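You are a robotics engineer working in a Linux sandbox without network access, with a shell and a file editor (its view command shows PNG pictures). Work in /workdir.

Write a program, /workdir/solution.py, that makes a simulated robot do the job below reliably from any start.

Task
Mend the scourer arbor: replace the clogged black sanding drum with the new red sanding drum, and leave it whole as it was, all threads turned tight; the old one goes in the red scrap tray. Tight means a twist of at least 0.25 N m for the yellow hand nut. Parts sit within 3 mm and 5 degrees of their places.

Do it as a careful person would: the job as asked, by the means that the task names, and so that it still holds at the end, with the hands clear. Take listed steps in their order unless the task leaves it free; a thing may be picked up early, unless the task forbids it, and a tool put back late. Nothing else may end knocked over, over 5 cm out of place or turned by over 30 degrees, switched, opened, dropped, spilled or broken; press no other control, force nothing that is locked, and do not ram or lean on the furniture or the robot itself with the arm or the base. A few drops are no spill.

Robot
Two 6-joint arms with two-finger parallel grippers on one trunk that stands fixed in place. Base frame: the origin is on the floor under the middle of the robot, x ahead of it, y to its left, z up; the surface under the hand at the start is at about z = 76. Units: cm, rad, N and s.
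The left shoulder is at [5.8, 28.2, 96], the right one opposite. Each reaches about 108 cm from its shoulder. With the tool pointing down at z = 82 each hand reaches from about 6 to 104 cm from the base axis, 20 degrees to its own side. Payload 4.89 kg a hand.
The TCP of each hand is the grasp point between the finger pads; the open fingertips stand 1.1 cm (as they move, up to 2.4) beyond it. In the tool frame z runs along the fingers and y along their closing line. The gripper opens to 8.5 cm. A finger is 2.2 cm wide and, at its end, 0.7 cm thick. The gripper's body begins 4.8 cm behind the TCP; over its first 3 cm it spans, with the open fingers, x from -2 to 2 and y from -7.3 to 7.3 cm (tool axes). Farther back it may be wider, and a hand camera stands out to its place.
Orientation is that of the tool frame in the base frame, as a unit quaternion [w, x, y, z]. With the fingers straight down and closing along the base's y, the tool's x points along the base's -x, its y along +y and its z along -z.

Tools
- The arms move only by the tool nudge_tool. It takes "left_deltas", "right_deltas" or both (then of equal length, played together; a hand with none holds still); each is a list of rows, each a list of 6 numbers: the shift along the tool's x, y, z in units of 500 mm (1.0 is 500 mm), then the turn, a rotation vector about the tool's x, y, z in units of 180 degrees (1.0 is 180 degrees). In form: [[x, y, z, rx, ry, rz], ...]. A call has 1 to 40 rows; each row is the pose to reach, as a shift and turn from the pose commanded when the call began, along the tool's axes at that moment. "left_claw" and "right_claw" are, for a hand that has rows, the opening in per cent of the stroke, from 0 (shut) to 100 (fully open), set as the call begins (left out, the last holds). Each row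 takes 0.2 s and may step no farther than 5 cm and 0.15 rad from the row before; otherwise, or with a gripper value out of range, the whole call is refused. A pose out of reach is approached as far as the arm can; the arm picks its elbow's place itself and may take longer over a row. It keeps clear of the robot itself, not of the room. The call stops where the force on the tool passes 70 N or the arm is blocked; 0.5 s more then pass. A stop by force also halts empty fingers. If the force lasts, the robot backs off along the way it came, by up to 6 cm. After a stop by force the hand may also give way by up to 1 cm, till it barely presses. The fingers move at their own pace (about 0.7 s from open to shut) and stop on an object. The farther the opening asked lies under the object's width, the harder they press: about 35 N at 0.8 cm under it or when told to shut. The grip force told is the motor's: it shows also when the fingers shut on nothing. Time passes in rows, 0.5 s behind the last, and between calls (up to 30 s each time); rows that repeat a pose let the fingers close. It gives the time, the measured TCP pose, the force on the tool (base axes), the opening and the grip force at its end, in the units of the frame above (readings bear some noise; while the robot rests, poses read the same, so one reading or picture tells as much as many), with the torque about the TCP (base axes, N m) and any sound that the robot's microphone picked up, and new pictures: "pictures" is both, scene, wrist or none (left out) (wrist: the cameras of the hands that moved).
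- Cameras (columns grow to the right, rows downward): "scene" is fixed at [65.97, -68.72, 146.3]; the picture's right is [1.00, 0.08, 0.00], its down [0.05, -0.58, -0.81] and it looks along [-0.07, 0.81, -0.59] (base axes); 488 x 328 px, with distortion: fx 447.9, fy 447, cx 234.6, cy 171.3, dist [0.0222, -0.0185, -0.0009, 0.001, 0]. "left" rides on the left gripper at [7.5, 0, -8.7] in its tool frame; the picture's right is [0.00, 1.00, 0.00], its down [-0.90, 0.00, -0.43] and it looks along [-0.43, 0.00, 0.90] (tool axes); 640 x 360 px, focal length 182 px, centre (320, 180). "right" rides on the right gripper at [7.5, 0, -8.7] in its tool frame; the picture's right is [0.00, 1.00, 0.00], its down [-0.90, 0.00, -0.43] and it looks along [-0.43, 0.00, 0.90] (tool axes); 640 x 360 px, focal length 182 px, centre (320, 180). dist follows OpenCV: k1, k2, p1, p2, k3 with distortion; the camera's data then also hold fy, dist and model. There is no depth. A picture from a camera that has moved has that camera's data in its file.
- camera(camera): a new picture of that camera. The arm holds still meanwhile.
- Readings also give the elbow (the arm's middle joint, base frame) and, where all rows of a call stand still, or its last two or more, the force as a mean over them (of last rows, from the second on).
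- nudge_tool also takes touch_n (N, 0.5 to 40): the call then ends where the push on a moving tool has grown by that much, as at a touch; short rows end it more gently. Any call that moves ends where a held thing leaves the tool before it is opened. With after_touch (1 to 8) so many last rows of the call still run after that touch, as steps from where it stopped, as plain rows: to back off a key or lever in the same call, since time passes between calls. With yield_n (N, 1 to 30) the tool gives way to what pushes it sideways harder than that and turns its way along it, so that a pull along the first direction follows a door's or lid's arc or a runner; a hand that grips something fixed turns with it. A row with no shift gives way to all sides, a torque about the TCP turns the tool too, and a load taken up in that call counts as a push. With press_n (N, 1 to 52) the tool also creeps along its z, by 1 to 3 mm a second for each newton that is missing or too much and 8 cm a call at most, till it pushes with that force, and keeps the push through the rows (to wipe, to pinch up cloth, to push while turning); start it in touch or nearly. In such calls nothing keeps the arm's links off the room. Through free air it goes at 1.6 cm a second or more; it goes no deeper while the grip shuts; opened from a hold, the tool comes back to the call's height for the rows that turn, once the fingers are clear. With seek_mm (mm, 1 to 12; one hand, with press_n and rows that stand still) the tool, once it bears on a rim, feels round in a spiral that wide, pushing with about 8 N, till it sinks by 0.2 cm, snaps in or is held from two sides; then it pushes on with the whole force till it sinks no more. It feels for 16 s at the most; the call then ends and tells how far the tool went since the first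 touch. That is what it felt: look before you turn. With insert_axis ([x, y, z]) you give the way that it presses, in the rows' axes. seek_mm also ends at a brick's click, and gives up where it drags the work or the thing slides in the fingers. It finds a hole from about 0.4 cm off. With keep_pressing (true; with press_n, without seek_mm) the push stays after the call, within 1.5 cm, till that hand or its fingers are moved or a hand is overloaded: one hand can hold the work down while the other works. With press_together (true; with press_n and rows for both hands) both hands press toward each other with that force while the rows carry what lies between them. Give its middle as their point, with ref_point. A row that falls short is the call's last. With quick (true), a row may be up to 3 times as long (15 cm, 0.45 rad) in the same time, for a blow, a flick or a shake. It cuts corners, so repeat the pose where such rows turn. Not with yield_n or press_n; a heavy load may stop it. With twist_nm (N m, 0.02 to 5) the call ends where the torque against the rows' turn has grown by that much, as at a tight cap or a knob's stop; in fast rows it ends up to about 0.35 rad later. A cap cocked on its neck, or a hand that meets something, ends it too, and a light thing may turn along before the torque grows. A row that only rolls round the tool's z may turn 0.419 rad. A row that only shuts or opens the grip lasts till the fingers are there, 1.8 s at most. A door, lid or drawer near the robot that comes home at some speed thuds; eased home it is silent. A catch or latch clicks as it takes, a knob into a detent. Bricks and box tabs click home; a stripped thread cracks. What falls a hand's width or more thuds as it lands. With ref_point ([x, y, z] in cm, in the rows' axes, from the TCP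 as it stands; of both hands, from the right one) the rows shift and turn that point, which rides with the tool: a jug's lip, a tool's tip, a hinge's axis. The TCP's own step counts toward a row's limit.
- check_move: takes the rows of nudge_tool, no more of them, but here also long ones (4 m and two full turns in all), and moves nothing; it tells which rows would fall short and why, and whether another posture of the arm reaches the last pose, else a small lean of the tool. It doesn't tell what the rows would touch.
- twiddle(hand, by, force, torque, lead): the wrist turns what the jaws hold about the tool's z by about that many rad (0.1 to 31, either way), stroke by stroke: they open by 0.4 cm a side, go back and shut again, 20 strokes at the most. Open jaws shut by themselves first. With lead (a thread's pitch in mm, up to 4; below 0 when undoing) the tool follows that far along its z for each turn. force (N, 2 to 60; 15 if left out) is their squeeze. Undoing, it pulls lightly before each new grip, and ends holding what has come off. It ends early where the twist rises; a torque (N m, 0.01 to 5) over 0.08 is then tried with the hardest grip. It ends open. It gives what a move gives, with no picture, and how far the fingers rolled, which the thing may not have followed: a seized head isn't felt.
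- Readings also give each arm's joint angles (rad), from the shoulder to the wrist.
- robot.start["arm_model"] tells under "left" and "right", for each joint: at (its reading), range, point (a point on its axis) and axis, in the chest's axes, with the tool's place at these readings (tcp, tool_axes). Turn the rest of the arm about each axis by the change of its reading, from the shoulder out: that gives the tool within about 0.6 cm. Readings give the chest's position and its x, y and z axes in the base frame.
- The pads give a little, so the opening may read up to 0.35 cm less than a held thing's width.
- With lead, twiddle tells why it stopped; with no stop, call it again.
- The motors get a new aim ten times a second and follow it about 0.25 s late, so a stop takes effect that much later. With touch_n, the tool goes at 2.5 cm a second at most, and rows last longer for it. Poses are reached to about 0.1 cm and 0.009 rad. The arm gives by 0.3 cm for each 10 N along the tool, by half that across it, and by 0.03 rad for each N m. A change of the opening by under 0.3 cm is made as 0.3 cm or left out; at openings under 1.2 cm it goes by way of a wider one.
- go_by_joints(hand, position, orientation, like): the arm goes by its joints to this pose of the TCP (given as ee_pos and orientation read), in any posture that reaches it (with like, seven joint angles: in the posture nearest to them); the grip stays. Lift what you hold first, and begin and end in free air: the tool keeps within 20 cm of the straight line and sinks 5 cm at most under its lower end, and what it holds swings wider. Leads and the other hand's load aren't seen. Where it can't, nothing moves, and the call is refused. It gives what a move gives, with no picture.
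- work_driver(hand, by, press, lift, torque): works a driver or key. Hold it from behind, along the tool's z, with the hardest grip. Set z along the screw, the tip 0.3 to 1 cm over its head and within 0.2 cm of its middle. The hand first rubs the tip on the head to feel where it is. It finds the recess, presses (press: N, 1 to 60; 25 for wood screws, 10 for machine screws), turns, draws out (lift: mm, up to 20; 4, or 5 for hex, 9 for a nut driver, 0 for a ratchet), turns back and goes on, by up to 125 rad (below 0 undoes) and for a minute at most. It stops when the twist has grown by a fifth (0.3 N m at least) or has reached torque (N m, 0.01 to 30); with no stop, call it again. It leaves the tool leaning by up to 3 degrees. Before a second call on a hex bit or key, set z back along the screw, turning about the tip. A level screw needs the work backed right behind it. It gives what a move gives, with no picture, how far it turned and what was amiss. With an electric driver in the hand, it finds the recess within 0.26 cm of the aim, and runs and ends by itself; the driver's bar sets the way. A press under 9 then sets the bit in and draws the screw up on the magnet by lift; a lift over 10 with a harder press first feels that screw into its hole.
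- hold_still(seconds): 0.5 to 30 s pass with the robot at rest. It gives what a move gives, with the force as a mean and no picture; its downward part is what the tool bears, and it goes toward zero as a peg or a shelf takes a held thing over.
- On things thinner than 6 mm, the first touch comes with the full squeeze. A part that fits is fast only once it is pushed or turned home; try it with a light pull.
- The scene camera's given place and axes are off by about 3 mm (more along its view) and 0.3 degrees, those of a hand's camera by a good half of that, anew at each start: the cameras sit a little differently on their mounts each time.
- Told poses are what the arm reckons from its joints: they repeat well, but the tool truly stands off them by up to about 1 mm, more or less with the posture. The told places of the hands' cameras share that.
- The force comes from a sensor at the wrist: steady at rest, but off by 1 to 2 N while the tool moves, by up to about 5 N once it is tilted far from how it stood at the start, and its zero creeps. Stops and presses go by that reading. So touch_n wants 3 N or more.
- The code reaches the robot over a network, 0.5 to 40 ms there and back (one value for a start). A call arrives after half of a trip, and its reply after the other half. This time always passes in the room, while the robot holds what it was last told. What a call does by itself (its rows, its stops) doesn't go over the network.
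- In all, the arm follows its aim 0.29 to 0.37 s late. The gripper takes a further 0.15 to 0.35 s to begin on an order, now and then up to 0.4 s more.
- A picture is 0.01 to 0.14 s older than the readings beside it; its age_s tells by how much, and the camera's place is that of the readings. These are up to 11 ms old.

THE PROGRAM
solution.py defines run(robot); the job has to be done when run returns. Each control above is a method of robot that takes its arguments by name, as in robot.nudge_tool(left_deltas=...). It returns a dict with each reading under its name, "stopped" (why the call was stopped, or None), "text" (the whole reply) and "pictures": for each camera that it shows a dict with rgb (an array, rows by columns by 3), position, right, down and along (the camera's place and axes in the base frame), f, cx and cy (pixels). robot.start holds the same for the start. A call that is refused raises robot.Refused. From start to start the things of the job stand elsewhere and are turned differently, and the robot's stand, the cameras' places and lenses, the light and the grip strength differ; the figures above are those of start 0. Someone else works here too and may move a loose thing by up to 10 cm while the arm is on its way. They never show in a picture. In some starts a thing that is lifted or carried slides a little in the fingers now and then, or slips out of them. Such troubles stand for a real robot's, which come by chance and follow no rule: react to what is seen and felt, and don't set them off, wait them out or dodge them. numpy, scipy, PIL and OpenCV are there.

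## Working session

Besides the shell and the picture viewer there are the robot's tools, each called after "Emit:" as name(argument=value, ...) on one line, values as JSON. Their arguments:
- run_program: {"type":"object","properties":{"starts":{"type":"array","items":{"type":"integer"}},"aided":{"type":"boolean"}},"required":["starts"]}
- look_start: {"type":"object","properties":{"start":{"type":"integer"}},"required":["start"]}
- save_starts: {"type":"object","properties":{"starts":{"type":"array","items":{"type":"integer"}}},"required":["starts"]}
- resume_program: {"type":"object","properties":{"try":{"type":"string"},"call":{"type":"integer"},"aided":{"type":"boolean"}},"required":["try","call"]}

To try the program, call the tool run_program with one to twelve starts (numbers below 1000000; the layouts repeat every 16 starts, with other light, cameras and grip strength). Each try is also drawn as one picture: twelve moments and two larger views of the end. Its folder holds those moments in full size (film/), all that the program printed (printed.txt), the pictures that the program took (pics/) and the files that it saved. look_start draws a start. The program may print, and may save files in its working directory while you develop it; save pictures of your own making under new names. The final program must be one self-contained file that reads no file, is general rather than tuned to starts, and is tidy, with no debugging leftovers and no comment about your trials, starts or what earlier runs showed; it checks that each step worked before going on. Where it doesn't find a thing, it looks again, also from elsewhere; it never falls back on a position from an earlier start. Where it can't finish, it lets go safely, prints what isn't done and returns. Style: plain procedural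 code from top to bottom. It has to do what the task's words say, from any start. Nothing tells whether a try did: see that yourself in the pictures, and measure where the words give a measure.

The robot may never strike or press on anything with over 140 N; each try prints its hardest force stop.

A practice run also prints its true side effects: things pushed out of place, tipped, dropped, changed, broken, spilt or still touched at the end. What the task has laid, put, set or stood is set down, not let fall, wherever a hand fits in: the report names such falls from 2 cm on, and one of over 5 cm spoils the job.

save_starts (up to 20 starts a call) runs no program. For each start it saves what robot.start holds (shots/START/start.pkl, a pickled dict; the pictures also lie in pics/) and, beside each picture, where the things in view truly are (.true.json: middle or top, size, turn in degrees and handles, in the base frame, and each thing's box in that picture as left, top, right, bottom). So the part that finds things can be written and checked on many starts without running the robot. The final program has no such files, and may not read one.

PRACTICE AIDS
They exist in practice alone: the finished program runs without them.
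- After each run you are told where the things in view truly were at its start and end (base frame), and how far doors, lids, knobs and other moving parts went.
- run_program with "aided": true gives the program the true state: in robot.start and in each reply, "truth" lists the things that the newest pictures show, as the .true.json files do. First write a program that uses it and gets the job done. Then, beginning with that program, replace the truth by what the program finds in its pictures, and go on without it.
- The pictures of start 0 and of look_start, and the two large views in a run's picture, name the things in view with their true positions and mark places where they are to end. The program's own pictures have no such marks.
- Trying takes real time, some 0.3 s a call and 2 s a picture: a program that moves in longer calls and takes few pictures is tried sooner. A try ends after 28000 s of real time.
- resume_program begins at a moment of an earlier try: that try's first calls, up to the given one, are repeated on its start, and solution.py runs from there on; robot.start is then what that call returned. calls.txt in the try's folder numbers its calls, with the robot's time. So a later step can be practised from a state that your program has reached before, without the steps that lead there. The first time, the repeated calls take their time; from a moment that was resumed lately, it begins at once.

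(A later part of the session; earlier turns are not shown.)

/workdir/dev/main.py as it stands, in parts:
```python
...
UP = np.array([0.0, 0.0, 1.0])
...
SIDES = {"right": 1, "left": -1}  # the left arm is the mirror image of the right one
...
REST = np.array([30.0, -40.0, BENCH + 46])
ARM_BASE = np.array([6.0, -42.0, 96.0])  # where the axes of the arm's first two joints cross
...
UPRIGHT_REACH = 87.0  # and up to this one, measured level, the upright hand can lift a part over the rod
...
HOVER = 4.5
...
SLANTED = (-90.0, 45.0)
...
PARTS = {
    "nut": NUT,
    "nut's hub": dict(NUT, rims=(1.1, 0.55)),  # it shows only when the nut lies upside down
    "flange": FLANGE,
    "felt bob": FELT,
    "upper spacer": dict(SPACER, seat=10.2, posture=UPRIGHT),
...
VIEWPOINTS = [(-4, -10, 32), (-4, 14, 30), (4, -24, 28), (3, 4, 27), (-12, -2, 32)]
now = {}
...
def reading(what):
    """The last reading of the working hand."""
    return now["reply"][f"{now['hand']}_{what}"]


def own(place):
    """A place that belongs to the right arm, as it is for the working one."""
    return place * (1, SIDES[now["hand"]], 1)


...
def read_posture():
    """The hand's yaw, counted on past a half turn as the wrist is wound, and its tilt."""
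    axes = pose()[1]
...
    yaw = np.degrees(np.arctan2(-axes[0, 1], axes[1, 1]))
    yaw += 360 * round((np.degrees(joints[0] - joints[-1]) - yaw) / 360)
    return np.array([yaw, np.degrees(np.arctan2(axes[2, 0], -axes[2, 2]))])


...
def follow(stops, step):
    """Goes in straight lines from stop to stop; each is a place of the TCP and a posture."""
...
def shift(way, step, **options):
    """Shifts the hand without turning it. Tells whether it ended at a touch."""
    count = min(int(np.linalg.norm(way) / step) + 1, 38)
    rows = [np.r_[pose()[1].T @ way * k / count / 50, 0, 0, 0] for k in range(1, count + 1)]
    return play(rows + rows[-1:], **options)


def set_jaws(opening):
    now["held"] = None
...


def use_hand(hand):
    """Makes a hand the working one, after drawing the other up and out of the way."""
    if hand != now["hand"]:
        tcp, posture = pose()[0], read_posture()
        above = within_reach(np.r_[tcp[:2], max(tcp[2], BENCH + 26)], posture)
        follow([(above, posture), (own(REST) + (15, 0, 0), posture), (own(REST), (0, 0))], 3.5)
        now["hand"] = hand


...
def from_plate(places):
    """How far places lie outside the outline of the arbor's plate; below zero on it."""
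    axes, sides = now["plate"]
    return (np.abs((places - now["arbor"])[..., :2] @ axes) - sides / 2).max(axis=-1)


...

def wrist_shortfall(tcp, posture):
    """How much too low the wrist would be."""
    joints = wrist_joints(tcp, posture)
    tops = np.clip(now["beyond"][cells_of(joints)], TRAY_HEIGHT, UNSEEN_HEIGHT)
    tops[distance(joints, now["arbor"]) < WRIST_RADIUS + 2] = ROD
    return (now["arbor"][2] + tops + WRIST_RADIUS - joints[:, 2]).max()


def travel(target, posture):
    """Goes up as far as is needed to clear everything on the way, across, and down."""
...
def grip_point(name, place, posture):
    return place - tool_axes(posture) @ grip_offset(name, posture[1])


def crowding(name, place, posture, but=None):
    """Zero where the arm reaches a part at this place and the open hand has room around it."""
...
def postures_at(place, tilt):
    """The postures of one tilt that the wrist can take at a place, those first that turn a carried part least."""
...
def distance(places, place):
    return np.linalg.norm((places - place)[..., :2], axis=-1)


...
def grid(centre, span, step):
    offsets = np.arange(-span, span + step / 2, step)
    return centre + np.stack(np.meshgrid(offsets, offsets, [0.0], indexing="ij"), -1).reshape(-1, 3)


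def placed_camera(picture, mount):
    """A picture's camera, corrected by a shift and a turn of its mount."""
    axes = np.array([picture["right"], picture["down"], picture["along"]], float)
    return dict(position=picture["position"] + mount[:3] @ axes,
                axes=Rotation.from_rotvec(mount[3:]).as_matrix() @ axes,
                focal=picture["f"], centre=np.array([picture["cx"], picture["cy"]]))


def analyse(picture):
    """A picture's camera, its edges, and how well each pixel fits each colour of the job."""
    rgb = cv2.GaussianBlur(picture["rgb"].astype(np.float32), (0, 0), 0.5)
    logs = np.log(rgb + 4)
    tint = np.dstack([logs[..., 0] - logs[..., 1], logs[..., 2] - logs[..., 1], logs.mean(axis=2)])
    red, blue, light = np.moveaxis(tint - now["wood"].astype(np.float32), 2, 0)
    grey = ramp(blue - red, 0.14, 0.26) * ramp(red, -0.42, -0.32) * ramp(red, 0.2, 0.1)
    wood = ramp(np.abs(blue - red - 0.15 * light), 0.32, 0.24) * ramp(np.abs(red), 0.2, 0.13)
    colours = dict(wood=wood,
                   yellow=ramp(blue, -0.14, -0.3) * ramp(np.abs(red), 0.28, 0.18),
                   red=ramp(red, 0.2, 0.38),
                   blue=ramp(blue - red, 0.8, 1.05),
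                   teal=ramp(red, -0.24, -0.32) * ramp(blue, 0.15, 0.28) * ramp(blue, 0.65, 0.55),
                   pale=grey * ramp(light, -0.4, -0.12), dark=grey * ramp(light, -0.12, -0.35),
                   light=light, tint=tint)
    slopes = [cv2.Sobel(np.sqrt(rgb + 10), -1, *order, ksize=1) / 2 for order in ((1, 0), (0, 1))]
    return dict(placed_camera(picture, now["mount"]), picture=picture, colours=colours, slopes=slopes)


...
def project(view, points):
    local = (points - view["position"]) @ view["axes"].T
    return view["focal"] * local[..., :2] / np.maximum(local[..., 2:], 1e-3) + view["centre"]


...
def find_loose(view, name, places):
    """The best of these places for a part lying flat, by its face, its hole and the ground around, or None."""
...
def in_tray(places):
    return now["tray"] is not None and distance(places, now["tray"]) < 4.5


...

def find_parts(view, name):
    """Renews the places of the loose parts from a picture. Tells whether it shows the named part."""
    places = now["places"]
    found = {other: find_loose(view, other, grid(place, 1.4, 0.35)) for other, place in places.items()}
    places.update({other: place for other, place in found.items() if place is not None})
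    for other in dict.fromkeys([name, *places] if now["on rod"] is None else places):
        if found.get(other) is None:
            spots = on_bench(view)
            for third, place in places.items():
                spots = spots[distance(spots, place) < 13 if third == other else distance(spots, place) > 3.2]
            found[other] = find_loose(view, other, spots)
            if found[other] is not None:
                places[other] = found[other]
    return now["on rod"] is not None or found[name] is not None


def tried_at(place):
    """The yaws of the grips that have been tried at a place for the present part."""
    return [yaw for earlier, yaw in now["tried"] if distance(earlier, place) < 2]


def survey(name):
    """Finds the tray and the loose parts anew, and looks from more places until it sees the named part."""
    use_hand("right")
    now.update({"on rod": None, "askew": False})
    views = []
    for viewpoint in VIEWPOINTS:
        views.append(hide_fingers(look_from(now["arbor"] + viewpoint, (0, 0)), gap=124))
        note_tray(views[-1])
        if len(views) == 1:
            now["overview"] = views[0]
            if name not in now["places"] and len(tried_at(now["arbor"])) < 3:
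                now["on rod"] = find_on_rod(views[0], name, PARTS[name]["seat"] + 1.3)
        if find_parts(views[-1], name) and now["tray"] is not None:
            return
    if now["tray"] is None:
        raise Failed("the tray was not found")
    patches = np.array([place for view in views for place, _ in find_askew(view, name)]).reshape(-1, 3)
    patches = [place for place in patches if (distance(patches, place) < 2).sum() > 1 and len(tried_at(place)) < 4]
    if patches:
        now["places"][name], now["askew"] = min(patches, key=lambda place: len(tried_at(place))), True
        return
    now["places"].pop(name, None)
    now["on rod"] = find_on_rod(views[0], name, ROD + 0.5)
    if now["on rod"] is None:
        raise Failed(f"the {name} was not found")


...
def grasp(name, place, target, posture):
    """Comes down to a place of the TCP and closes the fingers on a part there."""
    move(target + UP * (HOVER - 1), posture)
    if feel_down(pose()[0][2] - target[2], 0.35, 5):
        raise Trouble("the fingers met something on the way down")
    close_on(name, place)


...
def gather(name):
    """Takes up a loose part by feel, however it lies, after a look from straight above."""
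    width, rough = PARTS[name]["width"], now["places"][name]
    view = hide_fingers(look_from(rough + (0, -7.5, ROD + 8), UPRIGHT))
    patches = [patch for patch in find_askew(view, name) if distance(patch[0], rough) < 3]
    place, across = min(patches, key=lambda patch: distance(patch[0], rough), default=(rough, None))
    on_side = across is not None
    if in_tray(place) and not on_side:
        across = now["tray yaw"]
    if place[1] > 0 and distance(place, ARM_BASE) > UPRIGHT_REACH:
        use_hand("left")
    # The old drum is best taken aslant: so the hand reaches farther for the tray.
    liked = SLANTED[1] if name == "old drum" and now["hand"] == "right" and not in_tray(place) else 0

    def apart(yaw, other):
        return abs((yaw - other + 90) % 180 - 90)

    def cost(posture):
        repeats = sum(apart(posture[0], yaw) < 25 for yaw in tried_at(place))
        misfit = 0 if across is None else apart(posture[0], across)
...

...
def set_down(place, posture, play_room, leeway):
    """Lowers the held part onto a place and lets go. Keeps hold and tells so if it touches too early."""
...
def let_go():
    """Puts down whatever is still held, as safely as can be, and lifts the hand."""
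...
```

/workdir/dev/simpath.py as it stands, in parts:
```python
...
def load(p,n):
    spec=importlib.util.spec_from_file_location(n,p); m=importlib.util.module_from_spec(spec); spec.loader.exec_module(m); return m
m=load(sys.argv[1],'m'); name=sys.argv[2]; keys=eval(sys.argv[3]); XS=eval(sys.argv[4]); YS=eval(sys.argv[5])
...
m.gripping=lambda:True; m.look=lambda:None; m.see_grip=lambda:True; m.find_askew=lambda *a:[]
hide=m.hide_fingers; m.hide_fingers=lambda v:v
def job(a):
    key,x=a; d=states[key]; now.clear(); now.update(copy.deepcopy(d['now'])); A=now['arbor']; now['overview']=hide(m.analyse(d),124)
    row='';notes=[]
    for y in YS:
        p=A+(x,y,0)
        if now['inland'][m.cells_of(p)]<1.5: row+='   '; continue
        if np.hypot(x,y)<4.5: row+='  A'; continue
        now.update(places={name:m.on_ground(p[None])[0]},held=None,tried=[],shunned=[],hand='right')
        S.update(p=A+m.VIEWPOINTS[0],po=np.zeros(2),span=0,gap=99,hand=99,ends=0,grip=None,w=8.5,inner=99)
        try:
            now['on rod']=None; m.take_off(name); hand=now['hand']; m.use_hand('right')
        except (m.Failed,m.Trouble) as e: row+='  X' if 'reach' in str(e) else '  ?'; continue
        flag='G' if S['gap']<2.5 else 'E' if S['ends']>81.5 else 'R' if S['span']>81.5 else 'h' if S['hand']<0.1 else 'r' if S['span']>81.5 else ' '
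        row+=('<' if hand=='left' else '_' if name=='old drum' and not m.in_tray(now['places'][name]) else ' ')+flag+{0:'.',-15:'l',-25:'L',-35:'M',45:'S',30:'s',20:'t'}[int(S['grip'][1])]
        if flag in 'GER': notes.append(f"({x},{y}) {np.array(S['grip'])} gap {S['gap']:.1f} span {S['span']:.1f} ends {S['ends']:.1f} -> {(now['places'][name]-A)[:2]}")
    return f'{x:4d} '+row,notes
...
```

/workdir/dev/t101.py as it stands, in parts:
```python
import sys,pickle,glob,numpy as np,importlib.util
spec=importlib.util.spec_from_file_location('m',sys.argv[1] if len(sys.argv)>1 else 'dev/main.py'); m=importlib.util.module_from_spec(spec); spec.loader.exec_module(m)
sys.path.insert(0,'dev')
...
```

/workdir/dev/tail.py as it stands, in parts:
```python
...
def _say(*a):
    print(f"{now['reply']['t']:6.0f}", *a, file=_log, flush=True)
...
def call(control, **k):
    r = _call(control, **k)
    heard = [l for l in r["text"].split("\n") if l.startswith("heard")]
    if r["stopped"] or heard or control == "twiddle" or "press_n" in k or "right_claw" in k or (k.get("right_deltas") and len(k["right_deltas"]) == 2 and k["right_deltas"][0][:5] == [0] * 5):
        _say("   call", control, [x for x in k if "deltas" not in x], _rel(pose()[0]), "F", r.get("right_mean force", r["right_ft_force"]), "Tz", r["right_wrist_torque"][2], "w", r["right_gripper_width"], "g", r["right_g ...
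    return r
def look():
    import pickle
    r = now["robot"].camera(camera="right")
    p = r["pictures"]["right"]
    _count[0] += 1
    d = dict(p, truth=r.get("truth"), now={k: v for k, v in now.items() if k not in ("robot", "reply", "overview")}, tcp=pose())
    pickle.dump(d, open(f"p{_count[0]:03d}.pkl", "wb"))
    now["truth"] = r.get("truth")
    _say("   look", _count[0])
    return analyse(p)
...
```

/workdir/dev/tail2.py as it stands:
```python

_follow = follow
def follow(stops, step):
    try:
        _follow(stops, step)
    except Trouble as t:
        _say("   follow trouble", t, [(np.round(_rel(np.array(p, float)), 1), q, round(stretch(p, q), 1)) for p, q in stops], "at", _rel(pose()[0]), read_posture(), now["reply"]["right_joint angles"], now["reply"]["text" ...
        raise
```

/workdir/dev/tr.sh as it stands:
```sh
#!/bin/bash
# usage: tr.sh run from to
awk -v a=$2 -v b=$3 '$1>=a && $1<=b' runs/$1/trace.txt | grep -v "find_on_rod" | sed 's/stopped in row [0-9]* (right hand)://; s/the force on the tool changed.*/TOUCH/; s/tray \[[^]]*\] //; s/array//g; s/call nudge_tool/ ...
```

```bash
cd /workdir && python3 - <<'E'
s=open('dev/main.py').read()
def rep(a,b,n=1):
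    global s
    assert s.count(a)==n,(a,s.count(a))
    s=s.replace(a,b)
rep('round((np.degrees(joints[0] - joints[-1]) - yaw) / 360)','round((SIDES[now["hand"]] * np.degrees(joints[0] - joints[-1]) - yaw) / 360)')
rep('''follow([(above, posture), (own(REST) + (15, 0, 0), posture), (own(REST), (0, 0))], 3.5)''','''follow([(above, posture), (own(REST), (0, 0))], 3.5)''')
rep('''    return dict(placed_camera(picture, now["mount"]), picture''','''    mount = now["mount"] if now["hand"] == "right" else np.zeros(6)
    return dict(placed_camera(picture, mount), picture''')
open('dev/main.py','w').write(s)
t=open('dev/tail.py').read()
t=t.replace('r = now["robot"].camera(camera="right")','r = now["robot"].camera(camera=now["hand"])').replace('p = r["pictures"]["right"]','p = r["pictures"][now["hand"]]')
t=t.replace('r.get("right_mean force", r["right_ft_force"]), "Tz", r["right_wrist_torque"][2], "w", r["right_gripper_width"], "g", r["right_grip_force"]','r.get(now["hand"] + "_mean force", reading("ft_force")), "Tz", reading("wrist_torque")[2], "w", reading("gripper_width"), "g", reading("grip_force")')
t=t.replace('"right_claw" in k or','"right_claw" in k or "left_claw" in k or')
t+='''_use = use_hand
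def use_hand(hand):
    if hand != now["hand"]: _say("== use_hand", hand)
    _use(hand)
'''
open('dev/tail.py','w').write(t)
t=open('dev/tail2.py').read().replace('now["reply"]["right_joint angles"], now["reply"]["text"][:300].replace("\\n", " | ")','reading("joint angles")'); open('dev/tail2.py','w').write(t)
t=open('dev/simpath.py').read().replace("now.update(copy.deepcopy(d['now']));","now.update(copy.deepcopy(d['now']),hand='right');"); open('dev/simpath.py','w').write(t)
E
time python3 dev/simpath.py dev/main.py "old drum" "[(76,4),(76,-1),(66,4),(56,-1)]" "range(10,-17,-4)" "range(28,-37,-4)"
```

```text
arbor (76, 4)
      28 24 20 16 12  8  4  0 -4 -8-12-16-20-24-28-32-36
  10       < L< .< .< .< L< S  S  S  S  S_ ._ ._ ._ .  L
   6 < L< .< .< .< .< .< L<h.  L  S  S  S_ .  S_ ._ .  L
   2 < .< .< .< .< .< L  A  A  A  S  S  S_ .  S_ ._ .  L
  -2 < L< .< .< .< .  L  A  A  A  S  S  S_ .  S_ ._ .  L
  -6          < .  S_ .  L  L  S  S  S  S_ .  S_ ._ .  L
 -10          _ .  S  S  S  S  S  S  S  S_ .  S_ ._ .  L
 -14            S  S  S  S  S  S  S  S  S  S  S_ ._ .  L
arbor (76, -1)
      28 24 20 16 12  8  4  0 -4 -8-12-16-20-24-28-32-36
  10 < .< .< .< .< .< L< L  S  S  S  S  S  S_ ._ ._ .  L
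   6 < .< .< .< .< .< .< L_h.  L  S  S  S  S  S_ ._ .  L
   2 < .< .< .< .< .< L  A  A  A  S  S  S  S  S_ ._ .  L
  -2 < L< L< .< ._ .  L  A  A  A  S  S  S  S  S_ ._ .  L
  -6          _ .  S_ .  L  L  S  S  S  S  S  S_ ._ .  L
 -10          _ .  S  S  S  S  S  S  S  S  S  S_ ._ .  L
 -14            S  S  S  S  S  S  S  S  S  S  S_ ._ .  L
arbor (66, 4)
      28 24 20 16 12  8  4  0 -4 -8-12-16-20-24-28-32-36
  10             < L< .  .  S  S  S  S  S  .  .  .  .  L
   6 < .< L   < L< .  . h.  L  L  S  S  S  .  S  .  .  L
   2 < .< .< .< .  .  L  A  A  A  S  S  S  .  S  .  .  L
  -2 < L< L< .  .  .  L  A  A  A  S  S  S  .  S  .  .  L
  -6            .  S  .  L  L  S  S  S  S  S  S  .  .  L
 -10            .  S  S  S  S  S  S  S  S  S  S  .  .  L
 -14            S  S  S  S  S  S  S  S  S  S  S  .  .  L
arbor (56, -1)
      28 24 20 16 12  8  4  0 -4 -8-12-16-20-24-28-32-36
  10 < L        .  .  .  .  S  S  S  S  S  S  .  .  .  L
   6 < .  .  .  .  .  .  L  L  L  S  S  S  S  S  .  .  L
   2   .  .  .  .  .  L  A  A  A  S  S  S  S  S  .  .  L
  -2   L  .  .  S  .  L  A  A  A  S  S  S  S  S  .  .  L
  -6            .  S  .  L  L  S  S  S  S  S  S  .  .  L
 -10            .  S  S  S  S  S  S  S  S  S  S  .  .  L
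 -14            S  S  S  S  S  S  S  S  S  S  S  .  .  L
real	0m40.068s
user	1m11.233s
sys	0m0.412s
```

```bash
cd /workdir && python3 - <<'E'
s=open('dev/main.py').read()
def rep(a,b,n=1):
    global s
    assert s.count(a)==n,(a,s.count(a))
    s=s.replace(a,b)
rep('''    if place[1] > 0 and distance(place, ARM_BASE) > UPRIGHT_REACH:
        use_hand("left")
    # The old drum is best taken aslant: so the hand reaches farther for the tray.
    liked = SLANTED[1] if name == "old drum" and now["hand"] == "right" and not in_tray(place) else 0
''','''    liked = 0.0
    if far_left(place):
        use_hand("left")
    elif name == "old drum" and far_left(now["tray"]):
        liked = SLANTED[1]  # aslant, the hand reaches farther
''')
rep('''def wrist_shortfall(''','''def far_left(place):
    """Whether a place lies beyond the reach of the upright right hand, and nearer to the left one."""
    return place[1] > 0 and distance(place, ARM_BASE) > UPRIGHT_REACH


def wrist_shortfall(''')
open('dev/main.py','w').write(s)
E
cat > dev/far.py <<'E'


# ---- development only: the left arm displaces parts behind the program's back
def _displace(name, offset):
    place, A = now["places"][name].copy(), now["arbor"]
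    if distance(place, np.array([6., 42, 0])) > 85: return
    target = A + (*offset, 0)
    if any(distance(target, p) < 7 for n, p in now["places"].items() if n != name): return
    use_hand("left")
    try:
        across = now["tray yaw"] if in_tray(place) else None
        posture = min(postures_at(place, 0.0), key=lambda p: crowding(name, place, p) + (0 if across is None else abs((p[0] - across + 90) % 180 - 90)))
        travel(grip_point(name, place, posture) + UP * HOVER, posture); set_jaws(PARTS[name]["width"] + 2)
        grasp(name, place, grip_point(name, place, posture), posture); shift(UP * 3, 0.5)
        set_down(target, min(postures_at(target, 0.0), key=lambda p: crowding(name, target, p)), 1.6, 2)
        print("displaced", name, (place - A)[:2], "->", offset, "t", now["reply"]["t"])
    except Trouble as e:
        print("displacing", name, e); let_go()
    now["places"][name] = place; now["scrapped"] = now["scrapped"] and name != "old drum"
_work_on = work_on
def work_on(name, action, is_done):
    plan = PLANS[tuple(int(round(v)) for v in now["arbor"][:2])]
    if action.__name__ == "put_on" and name in plan: _displace(name, plan[name])
    _work_on(name, action, is_done)
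    if name == "old drum" and name in plan:
        _displace(name, plan.pop(name)); _work_on(name, action, is_done)
PLANS = {(76, 4): {"old drum": (-9, -1), "new drum": (6, 16), "lower spacer": (8, 12), "blue drum": (2, 22), "upper spacer": (0, 25), "felt bob": (8, 14), "flange": (8, 7), "nut": (4, 18)},
         (76, -1): {"old drum": (6, 22), "new drum": (5, 24), "lower spacer": (10, 10), "blue drum": (5.8, 14.8), "upper spacer": (9, 17), "felt bob": (2, 24), "flange": (10, 6), "nut": (7, 12)}}
E
cat dev/main.py dev/tail.py dev/tail2.py dev/far.py > solution.py; python3 -c "import solution"; rm -f trace.txt
```

```text
(no output)
```

Emit:
run_program(starts=[97,101])

```text
start 97: the program ran to its end; ended at 1301 s after 512 calls; force stops 0; side effects: none; picture: runs/034_start97/film.png
truly, at the start (base frame, cm): new red sanding drum middle [64.6, -15.4, 77.5], turned 142.0 degrees; arbor spacer middle [76.0, 4.0, 83.2], turned -90.0 degrees; blue sanding drum middle [76.0, 4.0, 85.0], turned -90.0 degrees; felt bob middle [76.0, 4.0, 88.4], turned -90.0 degrees; arbor flange middle [76.0, 4.0, 89.9], turned -90.0 degrees; yellow hand nut middle [76.0, 4.0, 91.3], turned -90.0 degrees; clogged black sanding drum middle [76.0, 4.0, 81.1], turned -90.0 degrees; red scrap tray top [66.0, 29.0, 76.4], turned -90.0 degrees; red scrap tray middle [66.0, 29.0, 77.5], turned -90.0 degrees
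truly, at the end (base frame, cm): new red sanding drum middle [76.0, 4.0, 81.1], turned 142.0 degrees; arbor spacer middle [76.0, 4.0, 83.2], turned -90.0 degrees; blue sanding drum middle [76.0, 4.0, 85.0], turned -106.0 degrees; arbor spacer middle [75.8, 29.0, 76.6], turned -165.0 degrees; felt bob middle [66.1, -6.0, 77.0], turned -91.0 degrees; arbor flange middle [65.1, 14.0, 76.5], turned -90.0 degrees; yellow hand nut middle [74.1, -10.9, 76.9], turned -14.0 degrees; clogged black sanding drum middle [66.5, 29.4, 77.9], turned -90.0 degrees; red scrap tray top [66.2, 28.9, 76.4], turned -90.0 degrees; red scrap tray middle [66.2, 28.9, 77.5], turned -90.0 degrees
truly, parts that move: low carton front flap turns from 0 (shut) to 150 (open) degrees: -60 at the start, -60 to -60 on the way, -60 at the end; low carton left flap turns from 0 (shut) to 150 (open) degrees: 110 at the start, 110 to 110 on the way, 110 at the end; low carton right flap turns from 0 (shut) to 150 (open) degrees: 176 at the start, 176 to 176 on the way, 176 at the end; low carton back flap turns from 0 (shut) to 150 (open) degrees: 125 at the start, 125 to 125 on the way, 125 at the end
displaced new drum [-11.35 -19.4 ] -> (6, 16) t 569.9
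displaced blue drum [-1.87 14.85] -> (2, 22) t 794.6
displaced upper spacer [-13.93   1.08] -> (0, 25) t 959.0
The upper spacer: the fingers did not close on it. Looking again.
The upper spacer: the fingers did not close on it. Looking again.
The upper spacer: the fingers did not close on it. Looking again.
The upper spacer: the fingers did not close on it. Looking again.
The upper spacer: the fingers did not close on it. Looking again.
The upper spacer: the fingers did not close on it. Looking again.
The upper spacer: the fingers did not close on it. Looking again.
The upper spacer: the fingers did not close on it. Looking again.
The upper spacer: the fingers did not close on it. Looking again.
Stopped: the upper spacer could not be brought to its place. Not done: fit the upper spacer; fit the felt bob; fit the flange; fit the nut; see that the old drum is in the tray.

start 101: the program ran to its end; ended at 1600 s after 559 calls; force stops 0; side effects: none; picture: runs/034_start101/film.png
truly, at the start (base frame, cm): new red sanding drum middle [80.0, -17.2, 77.5], turned -88.0 degrees; blue sanding drum middle [76.0, -1.0, 85.0], turned -90.0 degrees; felt bob middle [76.0, -1.0, 88.4], turned -90.0 degrees; arbor flange middle [76.0, -1.0, 89.9], turned -90.0 degrees; yellow hand nut middle [76.0, -1.0, 91.3], turned -90.0 degrees; clogged black sanding drum middle [76.0, -1.0, 81.1], turned -90.0 degrees; red scrap tray top [66.0, 24.0, 76.4], turned -90.0 degrees; red scrap tray middle [66.0, 24.0, 77.5], turned -90.0 degrees
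truly, at the end (base frame, cm): new red sanding drum middle [76.0, -1.0, 81.1], turned -87.0 degrees; arbor spacer middle [76.0, -1.0, 83.2], turned -90.0 degrees; blue sanding drum middle [76.0, -1.0, 85.0], turned -93.0 degrees; felt bob middle [76.0, -1.0, 88.4], turned -75.0 degrees; arbor flange middle [76.0, -1.0, 89.9], turned 165.0 degrees; yellow hand nut middle [76.0, -1.0, 91.3], turned -64.0 degrees; clogged black sanding drum middle [66.7, 23.5, 77.9], turned 90.0 degrees; red scrap tray top [66.4, 23.3, 76.4], turned -90.0 degrees; low carton left flap middle [106.5, -11.5, 91.4], turned to 110.0 degrees (shut 0.0, open 150.0); low carton front flap middle [96.2, -26.0, 81.9], turned to -60.0 degrees (shut 0.0, open 150.0)
truly, parts that move: low carton front flap turns from 0 (shut) to 150 (open) degrees: -60 at the start, -60 to -60 on the way, -60 at the end; low carton left flap turns from 0 (shut) to 150 (open) degrees: 110 at the start, 110 to 110 on the way, 110 at the end; low carton right flap turns from 0 (shut) to 150 (open) degrees: 176 at the start, 176 to 176 on the way, 176 at the end; low carton back flap turns from 0 (shut) to 150 (open) degrees: 125 at the start, 125 to 125 on the way, 125 at the end
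displaced old drum [-9.39 24.35] -> (6, 22) t 539.1
displaced blue drum [-14.71   1.77] -> (5.8, 14.8) t 763.5
displaced upper spacer [-0.99 10.61] -> (9, 17) t 944.8
displaced felt bob [-13.03  -7.01] -> (2, 24) t 1095.4
displaced flange [-11.04  10.06] -> (10, 6) t 1253.2
Done: the arbor is whole, its nut bears 0.44 N m, and the old drum is in the tray.
```

```bash
cd /workdir && cp dev/main_v6.py solution.py && dev/tr.sh 034_start97 955 1045 250
```

```text
 956 ['touch_n'] [-0.12 25.04 2.62] F [0.0, 0.5, 1.5] Tz 0.0 w 3.19 g 30.7 stopped in row 14 (left hand): TOUCH
 956 feel_down (2.50) -> True
 957 ['left_claw'] [-0.12 25.05 2.62] F [0.21, 0.57, 0.81] Tz 0.01 w 4.81 g 0.0 
 959 == use_hand right
 974 look 71
 980 look 72
 980 survey upper spacer rod None {'nut': (-1.9, -14.9), 'flange': (-10.5, 10.0), 'felt bob': (-10.2, -10.0), 'old drum': (-9.7, 25.1), 'upper spacer': (-5.4, -4.7)} 
 980 == put_on (upper spacer)
 980 == take_off (upper spacer)
 980 == gather (upper spacer)
 984 look 73
 984 find_askew (view upper spacer) -> ()
 990 ['right_claw'] [-6.26 -4.64 8.22] F [-1.52, 0.39, 0.95] Tz 0.02 w 5.65 g 0.2 
 996 ['touch_n'] [-5.86 -4.62 3. ] F [-1.3, 0.3, 0.9] Tz 0.02 w 5.65 g 0.3 TOUCH
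 996 feel_down (6.00 0.25 4) -> True
 1000 ['right_claw'] [-5.85 -4.62 3.55] F [-0.87, 0.44, 0.25] Tz -0.02 w 2.25 g 0.0 
 1001 ['right_claw'] [-5.85 -4.61 3.55] F [-0.86, 0.46, 0.25] Tz -0.01 w 2.25 g 0.0 
 1003 ['right_claw'] [-5.85 -4.62 3.55] F [-0.88, 0.42, 0.23] Tz -0.01 w 4.72 g 0.0 
 1003 == let_go ()
 1012 ['right_claw'] [ -3.94 -10.02 31.97] F [0.11, 0.39, 0.03] Tz 0.02 w 8.53 g 0.1 
 1012 look 74
 1014 look 75
 1014 survey upper spacer rod None {'nut': (-1.9, -14.9), 'flange': (-10.5, 10.0), 'felt bob': (-9.9, -9.6), 'old drum': (-9.7, 25.1), 'upper spacer': (-5.4, -4.7)} 
 1014 == put_on (upper spacer)
 1014 == take_off (upper spacer)
 1014 == gather (upper spacer)
 1018 look 76
 1018 find_askew (view upper spacer) -> ()
 1025 ['right_claw'] [-6.2 -5.1 8.26] F [-0.32, 0.09, 1.04] Tz 0.03 w 5.65 g 0.1 
 1032 ['touch_n'] [-5.8 -4.89 2.3 ] F [-0.7, 0.0, 0.9] Tz 0.04 w 5.65 g 0.0 TOUCH
 1032 feel_down (6.00 0.25 4) -> True
 1036 ['right_claw'] [-5.7 -5.41 3.36] F [0.84, -11.89, 6.4] Tz -0.01 w 2.29 g 1.5 the held thing left the tool; the commanded pose is now the measured one 
 1039 ['right_claw'] [-5.7 -5.41 3.36] F [0.27, -1.44, 1.47] Tz -0.02 w 2.29 g 1.1 
 1041 ['right_claw'] [-5.72 -5.33 3.27] F [-0.18, -0.34, 0.98] Tz 0.03 w 4.77 g 0.1 
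 1041 == let_go ()
```

```bash
cd /workdir && diff dev/main_v6.py dev/main.py | head -300
```

```text
1c1
< """Mends the scourer arbor with the right arm.
---
> """Mends the scourer arbor.
4a5
> The right hand does the work; the left one only brings back parts that stray beyond its reach.
17c18,20
< SHOULDER = np.array([5.8, -28.2])
---
> SIDES = {"right": 1, "left": -1}  # the left arm is the mirror image of the right one
> SHOULDER = np.array([5.8, -28.2, 96.0])
> REST = np.array([30.0, -40.0, BENCH + 46])
19a23
> UPRIGHT_REACH = 87.0  # and up to this one, measured level, the upright hand can lift a part over the rod
89,91c93,105
< def pose(hand="right"):
<     w, x, y, z = now["reply"][hand + "_orientation"]
<     return np.array(now["reply"][hand + "_ee_pos"], float), Rotation.from_quat([x, y, z, w]).as_matrix()
---
> def reading(what):
>     """The last reading of the working hand."""
>     return now["reply"][f"{now['hand']}_{what}"]
> 
> 
> def own(place):
>     """A place that belongs to the right arm, as it is for the working one."""
>     return place * (1, SIDES[now["hand"]], 1)
> 
> 
> def pose():
>     w, x, y, z = reading("orientation")
>     return np.array(reading("ee_pos"), float), Rotation.from_quat([x, y, z, w]).as_matrix()
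101c115
<     joints = now["reply"]["right_joint angles"]
---
>     joints = reading("joint angles")
103c117
<     yaw += 360 * round((np.degrees(joints[0] - joints[-1]) - yaw) / 360)
---
>     yaw += 360 * round((SIDES[now["hand"]] * np.degrees(joints[0] - joints[-1]) - yaw) / 360)
113c127
<     return now["reply"]["right_grip_force"] > 1.2 and now["reply"]["right_gripper_width"] > 2.5
---
>     return reading("grip_force") > 1.2 and reading("gripper_width") > 2.5
117,118c131,133
<     """Runs rows on the right arm. Tells whether they ended at a touch that was asked for."""
<     stopped = call("nudge_tool", right_deltas=[list(map(float, row)) for row in rows], **options)["stopped"] or ""
---
>     """Runs rows on the working arm. Tells whether they ended at a touch that was asked for."""
>     deltas = {now["hand"] + "_deltas": [list(map(float, row)) for row in rows]}
>     stopped = call("nudge_tool", **deltas, **options)["stopped"] or ""
156c171
<     play(np.zeros((4, 6)), right_claw=float(np.clip(100 * opening / OPEN, 0, 100)))
---
>     play(np.zeros((4, 6)), **{now["hand"] + "_claw": float(np.clip(100 * opening / OPEN, 0, 100))})
159,163c174,180
< def clear_left_arm():
<     start, axes = pose("left")
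<     way = axes.T @ (np.array([30.0, 40.0, BENCH + 46]) - start)
<     count = int(np.linalg.norm(way) / 3.5) + 1
<     call("nudge_tool", left_deltas=[[*(way * k / count / 50), 0, 0, 0] for k in range(1, count + 1)])
---
> def use_hand(hand):
>     """Makes a hand the working one, after drawing the other up and out of the way."""
>     if hand != now["hand"]:
>         tcp, posture = pose()[0], read_posture()
>         above = within_reach(np.r_[tcp[:2], max(tcp[2], BENCH + 26)], posture)
>         follow([(above, posture), (own(REST), (0, 0))], 3.5)
>         now["hand"] = hand
206,207c223,224
<     """Points along the wrist, from its last joint to its first; it stands out toward the robot and to the right."""
<     fingers = tool_axes(posture)[:, 2]
---
>     """Points along the wrist, from its last joint to its first; it stands out backward and to the arm's own side."""
>     fingers, side = tool_axes(posture)[:, 2], SIDES[now["hand"]]
209,210c226,227
<     x, y, _ = last - ARM_BASE
<     bearing = np.arctan2(y, x) - np.arcsin(min(13.4 / np.hypot(x, y), 1))
---
>     x, y, _ = last - own(ARM_BASE)
>     bearing = np.arctan2(y, x) - side * np.arcsin(min(13.4 / np.hypot(x, y), 1))
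214c231
<     return np.vstack([np.linspace(last, middle, 4), np.linspace(middle, middle + 12.7 * right, 4)])
---
>     return np.vstack([np.linspace(last, middle, 4), np.linspace(middle, middle + 12.7 * side * right, 4)])
218,220c235,237
<     """How far a pose lies outside the arm's easy reach."""
<     span = np.linalg.norm(wrist_joints(tcp, posture)[-1] - ARM_BASE)
<     return max(span - REACH, FOLDED - span, 0)
---
>     """How far a pose lies beyond the arm's easy reach; below zero where it is too near."""
>     span = np.linalg.norm(wrist_joints(tcp, posture)[-1] - own(ARM_BASE))
>     return span - np.clip(span, FOLDED, REACH)
224c241
<     """A place of the TCP, drawn back toward the robot if the arm's reach demands it."""
---
>     """A place of the TCP, moved toward the robot or away from it if the arm's reach demands it."""
227a245,249
> def far_left(place):
>     """Whether a place lies beyond the reach of the upright right hand, and nearer to the left one."""
>     return place[1] > 0 and distance(place, ARM_BASE) > UPRIGHT_REACH
> 
> 
239c261
<     opening = now["reply"]["right_gripper_width"]
---
>     opening = reading("gripper_width")
241,242c263,265
<     for share in np.linspace(0, 1, 25):
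<         tcp, between = np.r_[start[:2] + share * (target - start)[:2], level], begin + share * (posture - begin)
---
>     across = np.linspace(np.r_[start[:2], begin], np.r_[target[:2], posture], 25)
>     for x, y, *between in across:
>         tcp = within_reach(np.r_[x, y, level], between)
245,247c268,270
<     stops = [(np.r_[start[:2], level], begin)] if level > start[2] + 0.3 else []
<     if level > target[2] + 0.3:
<         stops.append((np.r_[target[:2], level], posture))
---
>     stops = [(within_reach(np.r_[x, y, level], between), between) for x, y, *between in across[::4]]
>     if max(stretch(np.r_[x, y, max(level, start[2], target[2])], between) for x, y, *between in across) < 1:
>         stops = [stop for stop, end in ((stops[0], start), (stops[-1], target)) if level > end[2] + 0.3]
269c292
<             + 100 * max(stretch(tcp + UP * height, posture) for height in (0, ROD + 3))
---
>             + 100 * max(abs(stretch(tcp + UP * height, posture)) for height in (0, ROD + 3))
275,278c298,302
<     bearing = np.degrees(np.arctan2(place[1] - SHOULDER[1], place[0] - SHOULDER[0]))
<     best = read_posture()[0] if now["held"] else UPRIGHT[0]
<     yaws = sorted(range(-135, -89, 15) if tilt > 10 else range(-180, 211, 15), key=lambda yaw: abs(yaw - best))
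<     return [(float(yaw), tilt) for yaw in yaws if abs(yaw - bearing) < 162]
---
>     side, (x, y, _) = SIDES[now["hand"]], place - own(SHOULDER)
>     best = read_posture()[0] if now["held"] else side * UPRIGHT[0]
>     yaws = side * (np.arange(-135, -89, 15) if tilt > 10 else np.arange(-180, 211, 15))
>     return [(float(yaw), tilt) for yaw in sorted(yaws, key=lambda yaw: abs(yaw - best))
>             if abs(yaw - np.degrees(np.arctan2(y, x))) < 162]
294a319,320
>     if now["hand"] == "left":
>         costs += 100 * (distance(spots, ARM_BASE) > UPRIGHT_REACH - 2)
349c375,376
<     return dict(placed_camera(picture, now["mount"]), picture=picture, colours=colours, slopes=slopes)
---
>     mount = now["mount"] if now["hand"] == "right" else np.zeros(6)
>     return dict(placed_camera(picture, mount), picture=picture, colours=colours, slopes=slopes)
353c380
<     return analyse(now["robot"].camera(camera="right")["pictures"]["right"])
---
>     return analyse(now["robot"].camera(camera=now["hand"])["pictures"][now["hand"]])
359c386
<     if not now["held"] and now["reply"]["right_gripper_width"] < OPEN - 0.5:
---
>     if not now["held"] and reading("gripper_width") < OPEN - 0.5:
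657a685
>     use_hand("right")
693c721
<         if gripping() and now["reply"]["right_gripper_width"] < part["width"] + 0.4:
---
>         if gripping() and reading("gripper_width") < part["width"] + 0.4:
765a794,798
>     liked = 0.0
>     if far_left(place):
>         use_hand("left")
>     elif name == "old drum" and far_left(now["tray"]):
>         liked = SLANTED[1]  # aslant, the hand reaches farther
773c806
<         return crowding(name, place, posture) + 10 * repeats + misfit + abs(posture[1]) / 20
---
>         return crowding(name, place, posture) + 10 * repeats + misfit + abs(posture[1] - liked) / 20
811a845
>     tilts = {tilt, PARTS[name]["posture"][1], *later} if now["hand"] == "right" else {tilt}
813c847
<         spot, yaw = parking_spot(name, {tilt, PARTS[name]["posture"][1], *later})
---
>         spot, yaw = parking_spot(name, tilts)
851c885
<     if tilt != 0 and crowding("old drum", place, posture, "tray") > 0:
---
>     if crowding("old drum", place, posture, "tray") > (100 if tilt == 0 else 0):
929c963
<     idle = now["reply"]["right_wrist_torque"][2]
---
>     idle = reading("wrist_torque")[2]
933,935c967,969
<         turning = now["reply"]["right_wrist_torque"][2]
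<         resting = call("hold_still", seconds=0.5)["right_wrist_torque"][2]
<         now["twist"] = max(now["twist"], turning - idle, resting - idle)
---
>         turning = reading("wrist_torque")[2]
>         call("hold_still", seconds=0.5)
>         now["twist"] = max(now["twist"], turning - idle, reading("wrist_torque")[2] - idle)
1041c1075
<     now.update(robot=robot, reply=robot.start, wood=WOOD, mount=np.zeros(6), rod={}, places={},
---
>     now.update(robot=robot, reply=robot.start, hand="left", wood=WOOD, mount=np.zeros(6), rod={}, places={},
1048c1082
<         clear_left_arm()
---
>         use_hand("right")
```

```bash
cd /workdir && cat > dev/t97.py <<'E'
import sys,pickle,numpy as np,cv2
sys.path.insert(0,'dev'); import main as m
np.set_printoptions(precision=2,suppress=True,linewidth=200)
tiles=[]
for k in (71,72,75):
    d=pickle.load(open(f'runs/034_start97/p{k:03d}.pkl','rb')); m.now.update(d['now']); A=m.now['arbor']
    v=m.analyse(d); im=d['rgb'][...,::-1].copy()
    row=[]
    for p in (A+(-5.4,-4.7,2.2),A+(0,25,1.2)):
        c=m.project(v,p).astype(int); pad=cv2.copyMakeBorder(im,40,40,40,40,cv2.BORDER_CONSTANT)
        row.append(cv2.resize(pad[c[1]+10:c[1]+70,c[0]+10:c[0]+70],None,fx=5,fy=5,interpolation=cv2.INTER_CUBIC))
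    tiles.append(np.vstack(row))
    print(k,m.from_plate(A+(-5.4,-4.7,0)),m.now['plate'][1],m.find_loose(v,'upper spacer',m.grid(A+(0,25,0),2,.35)),m.find_loose(v,'upper spacer',m.grid(A+(-5.4,-4.7,0),2,.35)))
cv2.imwrite('dev/t97.png',np.hstack(tiles))
E
python3 dev/t97.py
```

```text
71 0.37500000000000444 [12.3  10.05] [76.12 28.78 75.97] None
72 0.37500000000000444 [12.3  10.05] [75.77 29.13 75.97] [70.72  0.13 75.97]
75 0.37500000000000444 [12.3  10.05] [75.77 29.13 75.97] [70.72 -0.57 75.97]
```

View /workdir/dev/t97.png

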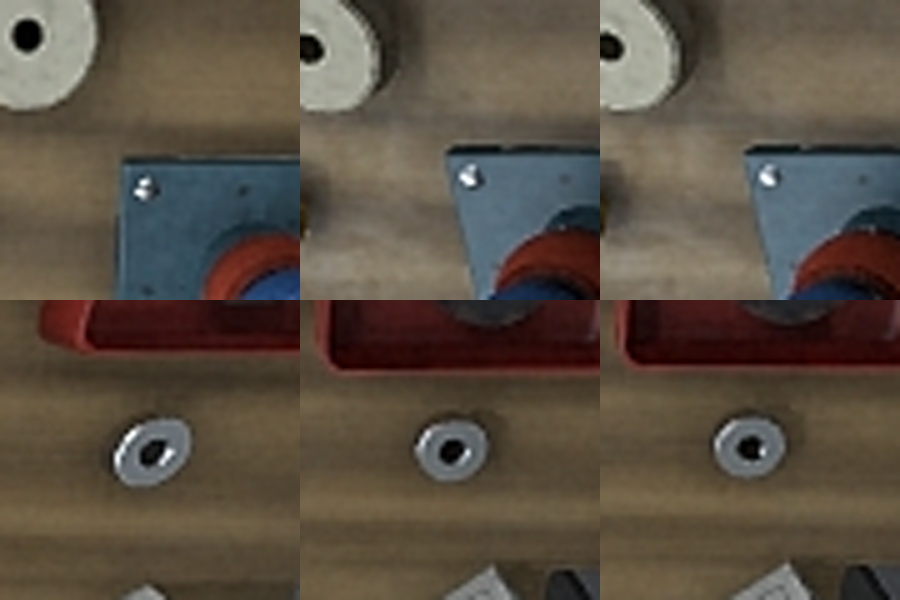

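```bash
cd /workdir && python3 - <<'E'
s=open('dev/main.py').read()
def rep(a,b,n=1):
    global s
    assert s.count(a)==n,(a,s.count(a))
    s=s.replace(a,b)
old=s[s.index('def tried_at(place):'):s.index('def survey(name):')]
s=s.replace(old,'')
rep('def find_parts(view, name):',old+'''def given_up(places):
    """Where so many grips have failed that what was seen there can't be the part."""
    return sum(distance(places, earlier) < 2 for earlier, _ in now["tried"]) > np.full(len(places), 3)


def find_parts(view, name):''')
rep('''            found[other] = find_loose(view, other, spots)
''','''            found[other] = find_loose(view, other, spots[~given_up(spots)])
''')
rep('''    views = []
    for viewpoint in VIEWPOINTS:''','''    if name in now["places"] and len(tried_at(now["places"][name])) > 1:
        del now["places"][name]  # its place is in doubt, so the whole bench is searched
    views = []
    for viewpoint in VIEWPOINTS:''')
rep('''    patches = [place for place in patches if (distance(patches, place) < 2).sum() > 1 and len(tried_at(place)) < 4]
''','''    patches = [place for place in patches[~given_up(patches)] if (distance(patches, place) < 2).sum() > 1]
''')
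open('dev/main.py','w').write(s)
E
sed -n '/^def tried_at/,/^# -* handling/p' dev/main.py; dev/tr.sh 034_start101 505 610 200 | grep -vE "fit_part|look|feel_down"
```

```text
def tried_at(place):
    """The yaws of the grips that have been tried at a place for the present part."""
    return [yaw for earlier, yaw in now["tried"] if distance(earlier, place) < 2]


def given_up(places):
    """Where so many grips have failed that what was seen there can't be the part."""
    return sum(distance(places, earlier) < 2 for earlier, _ in now["tried"]) > np.full(len(places), 3)


def find_parts(view, name):
    """Renews the places of the loose parts from a picture. Tells whether it shows the named part."""
    places = now["places"]
    found = {other: find_loose(view, other, grid(place, 1.4, 0.35)) for other, place in places.items()}
    places.update({other: place for other, place in found.items() if place is not None})
    for other in dict.fromkeys([name, *places] if now["on rod"] is None else places):
        if found.get(other) is None:
            spots = on_bench(view)
            for third, place in places.items():
                spots = spots[distance(spots, place) < 13 if third == other else distance(spots, place) > 3.2]
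            found[other] = find_loose(view, other, spots[~given_up(spots)])
            if found[other] is not None:
                places[other] = found[other]
    return now["on rod"] is not None or found[name] is not None


def survey(name):
    """Finds the tray and the loose parts anew, and looks from more places until it sees the named part."""
    use_hand("right")
    now.update({"on rod": None, "askew": False})
    if name in now["places"] and len(tried_at(now["places"][name])) > 1:
        del now["places"][name]  # its place is in doubt, so the whole bench is searched
    views = []
    for viewpoint in VIEWPOINTS:
        views.append(hide_fingers(look_from(now["arbor"] + viewpoint, (0, 0)), gap=124))
        note_tray(views[-1])
        if len(views) == 1:
            now["overview"] = views[0]
            if name not in now["places"] and len(tried_at(now["arbor"])) < 3:
                now["on rod"] = find_on_rod(views[0], name, PARTS[name]["seat"] + 1.3)
        if find_parts(views[-1], name) and now["tray"] is not None:
            return
    if now["tray"] is None:
        raise Failed("the tray was not found")
    patches = np.array([place for view in views for place, _ in find_askew(view, name)]).reshape(-1, 3)
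    patches = [place for place in patches[~given_up(patches)] if (distance(patches, place) < 2).sum() > 1]
    if patches:
        now["places"][name], now["askew"] = min(patches, key=lambda place: len(tried_at(place))), True
        return
    now["places"].pop(name, None)
    now["on rod"] = find_on_rod(views[0], name, ROD + 0.5)
    if now["on rod"] is None:
        raise Failed(f"the {name} was not found")


# ---------------------------------------------------------------- handling a part
 507 ['right_claw'] [ -4.13 -10. 32.03] F [1.06, 1.08, 0.87] Tz -0.03 w 8.51 g 0.0 
 507 survey old drum rod None {'new drum': (4.1, -16.2), 'nut': (-5.9, -14.1), 'flange': (-11.0, 10.1), 'felt bob': (-13.0, -7.0), 'upper spacer': (-1.0, 10.6), 'blue drum': (-15.1, 1.8), 'lower space
 507 == use_hand left
 518 ['left_claw'] [-9.4 24.37 7.19] F [0.84, 0.77, 0.12] Tz 0.0 w 7.65 g 0.1 
 525 ['left_claw'] [-9.38 24.4 2.78] F [0.15, 0.57, 2.32] Tz 0.0 w 5.15 g 20.1 
 527 == set_down ([ 6. 22. 0.] (0.00 0.00) 1.60 2)
 530 grip True off-nominal [-0.02 -0.02 -0.52] at [ 5.97 22.1 4.05] 
 536 ['touch_n'] [ 6.04 22.09 2.38] F [1.0, 0.0, 0.4] Tz 0.01 w 5.15 g 19.5 stopped in row 13 (left hand): TOUCH
 538 ['left_claw'] [ 6.04 22.09 2.38] F [0.78, 0.11, 0.23] Tz 0.0 w 7.23 g 0.1 
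 539 == use_hand right
 563 find_askew (view old drum) -> (([ 6.14 22.08 0. ] None))
 563 find_askew (view old drum) -> (([ 6.1 22. 0. ] None))
 563 find_askew (view old drum) -> ()
 563 find_askew (view old drum) -> (([ 5.9 22.2 0. ] None))
 563 find_askew (view old drum) -> ()
 563 survey old drum rod None {'new drum': (4.1, -16.2), 'nut': (-5.9, -14.1), 'flange': (-10.7, 10.1), 'felt bob': (-13.0, -7.0), 'upper spacer': (-1.0, 10.6), 'blue drum': (-15.1, 1.8), 'lower space
 563 == take_off (old drum)
 563 == gather (old drum)
 572 find_askew (view old drum) -> (([ 5.9 22. 0. ] None))
 572 == use_hand left
 588 ['left_claw'] [ 5.85 22.03 7.86] F [1.41, 0.56, -0.11] Tz 0.0 w 8.03 g 0.0 
 595 ['touch_n'] [ 5.92 21.96 1.27] F [1.6, 0.2, 0.6] Tz 0.02 w 8.06 g 0.1 stopped in row 26 (left hand): TOUCH
 599 ['left_claw'] [ 5.88 21.96 2.23] F [0.13, 0.66, 1.04] Tz 0.0 w 5.15 g 19.7 
 602 == scrap ()
 609 == set_down ([-9.5 24.62 0.4 ] (-90.00 0.00) 0.80 1.20)
```

```bash
cd /workdir && python3 - <<'E'
s=open('dev/main.py').read()
def rep(a,b,n=1):
    global s
    assert s.count(a)==n,(a,s.count(a))
    s=s.replace(a,b)
rep(s[s.index('def given_up(places):'):s.index('def find_parts(')],'''def still_likely(places):
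    """Leaves out the places where so many grips have failed that what shows there can't be the part."""
    failures = sum((distance(places, earlier) < 2 for earlier, _ in now["tried"]), np.zeros(len(places)))
    return places[failures < 5]


''')
rep('spots[~given_up(spots)]','still_likely(spots)')
rep('patches[~given_up(patches)]','still_likely(patches)')
open('dev/main.py','w').write(s)
t=open('dev/simpath.py').read()
if 'ONSIDE' not in t:
    t=t.replace("hide=m.hide_fingers;","import os\nif os.environ.get('ONSIDE'): m.find_askew=lambda v,n:[(now['places'][n],float(os.environ['ONSIDE']))]\nhide=m.hide_fingers;")
    open('dev/simpath.py','w').write(t)
E
ONSIDE=20 python3 dev/simpath.py dev/main.py "flange" "[(76,4),(71,4),(61,4)]" "range(10,-11,-4)" "range(28,-21,-4)"; python3 dev/simpath.py dev/main.py "upper spacer" "[(76,-1),(66,-1),(56,-1)]" "range(14,-19,-4)" "range(28,-37,-4)"
```

```text
arbor (76, 4)
      28 24 20 16 12  8  4  0 -4 -8-12-16-20
  10       < L< .< .< .< .< L hL  L  L  .  .
   6 < L< .< .< .< .< .< L<h. h. hL  .  .  .
   2 < .< .< .< .< .< L  A  A  A  L  .  .  .
  -2 < L< L< .< .< .  L  A  A  A  L  .  .  .
  -6          < L  .  L  L  L  L  L  .  .  .
 -10            L  .  .  .  .  .  .  .  .  .
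arbor (71, 4)
      28 24 20 16 12  8  4  0 -4 -8-12-16-20
  10 < .< L   < L< .< .< .< .  .  .  .  .  .
   6 < .< .< .< .< .< . h. h.  L hL  .  .  .
   2 < .< .< .< .< . h.  A  A  A  L  .  .  .
  -2 < L< L< L< .  .  L  A  A  A  L  .  .  .
  -6            L  .  L  L  L  L  L  .  .  .
 -10            L  .  .  .  .  .  .  .  .  .
arbor (61, 4)
      28 24 20 16 12  8  4  0 -4 -8-12-16-20
  10 < .< .< .< .< .  .  .  .  .  .  .  .  .
   6 < .< .< .< .  .  .  L  L  L hL  .  .  .
   2 < .< .< .  .  . h.  A  A  A  L  .  .  .
  -2 < L< L  .  .  .  L  A  A  A  L  .  .  .
  -6            L  .  L  L  L  L  L  .  .  .
 -10            L  .  .  .  .  .  .  .  .  .
arbor (76, -1)
      28 24 20 16 12  8  4  0 -4 -8-12-16-20-24-28-32-36
  14    < L< L< L< L< L                                 
  10 < .< .< .< .< .< L<hL hL hL  .  .  .  .  .  .  .  L
   6 < .< .< .< .< .< .< L h.  L  .  .  .  .  .  .  .  L
   2 < .< .< .< .< .< L  A  A  A  L  .  .  .  .  .  .  L
  -2 < L< L< .< .  .  L  A  A  A  L  .  .  .  .  .  .  L
  -6            .  .  .  L  L  L  .  .  .  .  .  .  .  L
 -10            .  .  .  . h.  .  .  .  .  .  .  .  .  L
 -14            .  .  .  .  .  .  .  .  .  .  .  .  .  L
 -18   L  .  .  .  .  .  .  .  .  .  .  .  .  .  .  .  L
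arbor (66, -1)
      28 24 20 16 12  8  4  0 -4 -8-12-16-20-24-28-32-36
  14                                                    
  10             < L  .  .  .  .  .  .  .  .  .  .  .  L
   6 < .      < .  .  .  L  L  L  .  .  .  .  .  .  .  L
   2 < .< .  L  .  .  L  A  A  A  L  .  .  .  .  .  .  L
  -2 < L  L  .  .  .  L  A  A  A  L  .  .  .  .  .  .  L
  -6            .  .  .  L  L  L  .  .  .  .  .  .  .  L
 -10            .  .  .  . h.  .  .  .  .  .  .  .  .  L
 -14            .  .  .  .  .  .  .  .  .  .  .  .  .  L
 -18   L  L  .  .  .  .  .  .  .  .  .  .  .  .  .  .  L
arbor (56, -1)
      28 24 20 16 12  8  4  0 -4 -8-12-16-20-24-28-32-36
  14                                                    
  10 < L        .  .  .  .  .  .  .  .  .  .  .  .  .  L
   6 < .  .  .  .  .  .  L  L  L  .  .  .  .  .  .  .  L
   2   .  .  .  .  .  L  A  A  A  L  .  .  .  .  .  .  L
  -2   L  L  .  .  .  L  A  A  A  L  .  .  .  .  .  .  L
  -6            .  .  .  L  L  L  .  .  .  .  .  .  .  L
 -10            .  .  .  . h.  .  .  .  .  .  .  .  .  L
 -14            .  .  .  .  .  .  .  .  .  .  .  .  .  L
 -18   L  L  .  .  .  .  .  .  .  .  .  .  .  .  .  .  L
```

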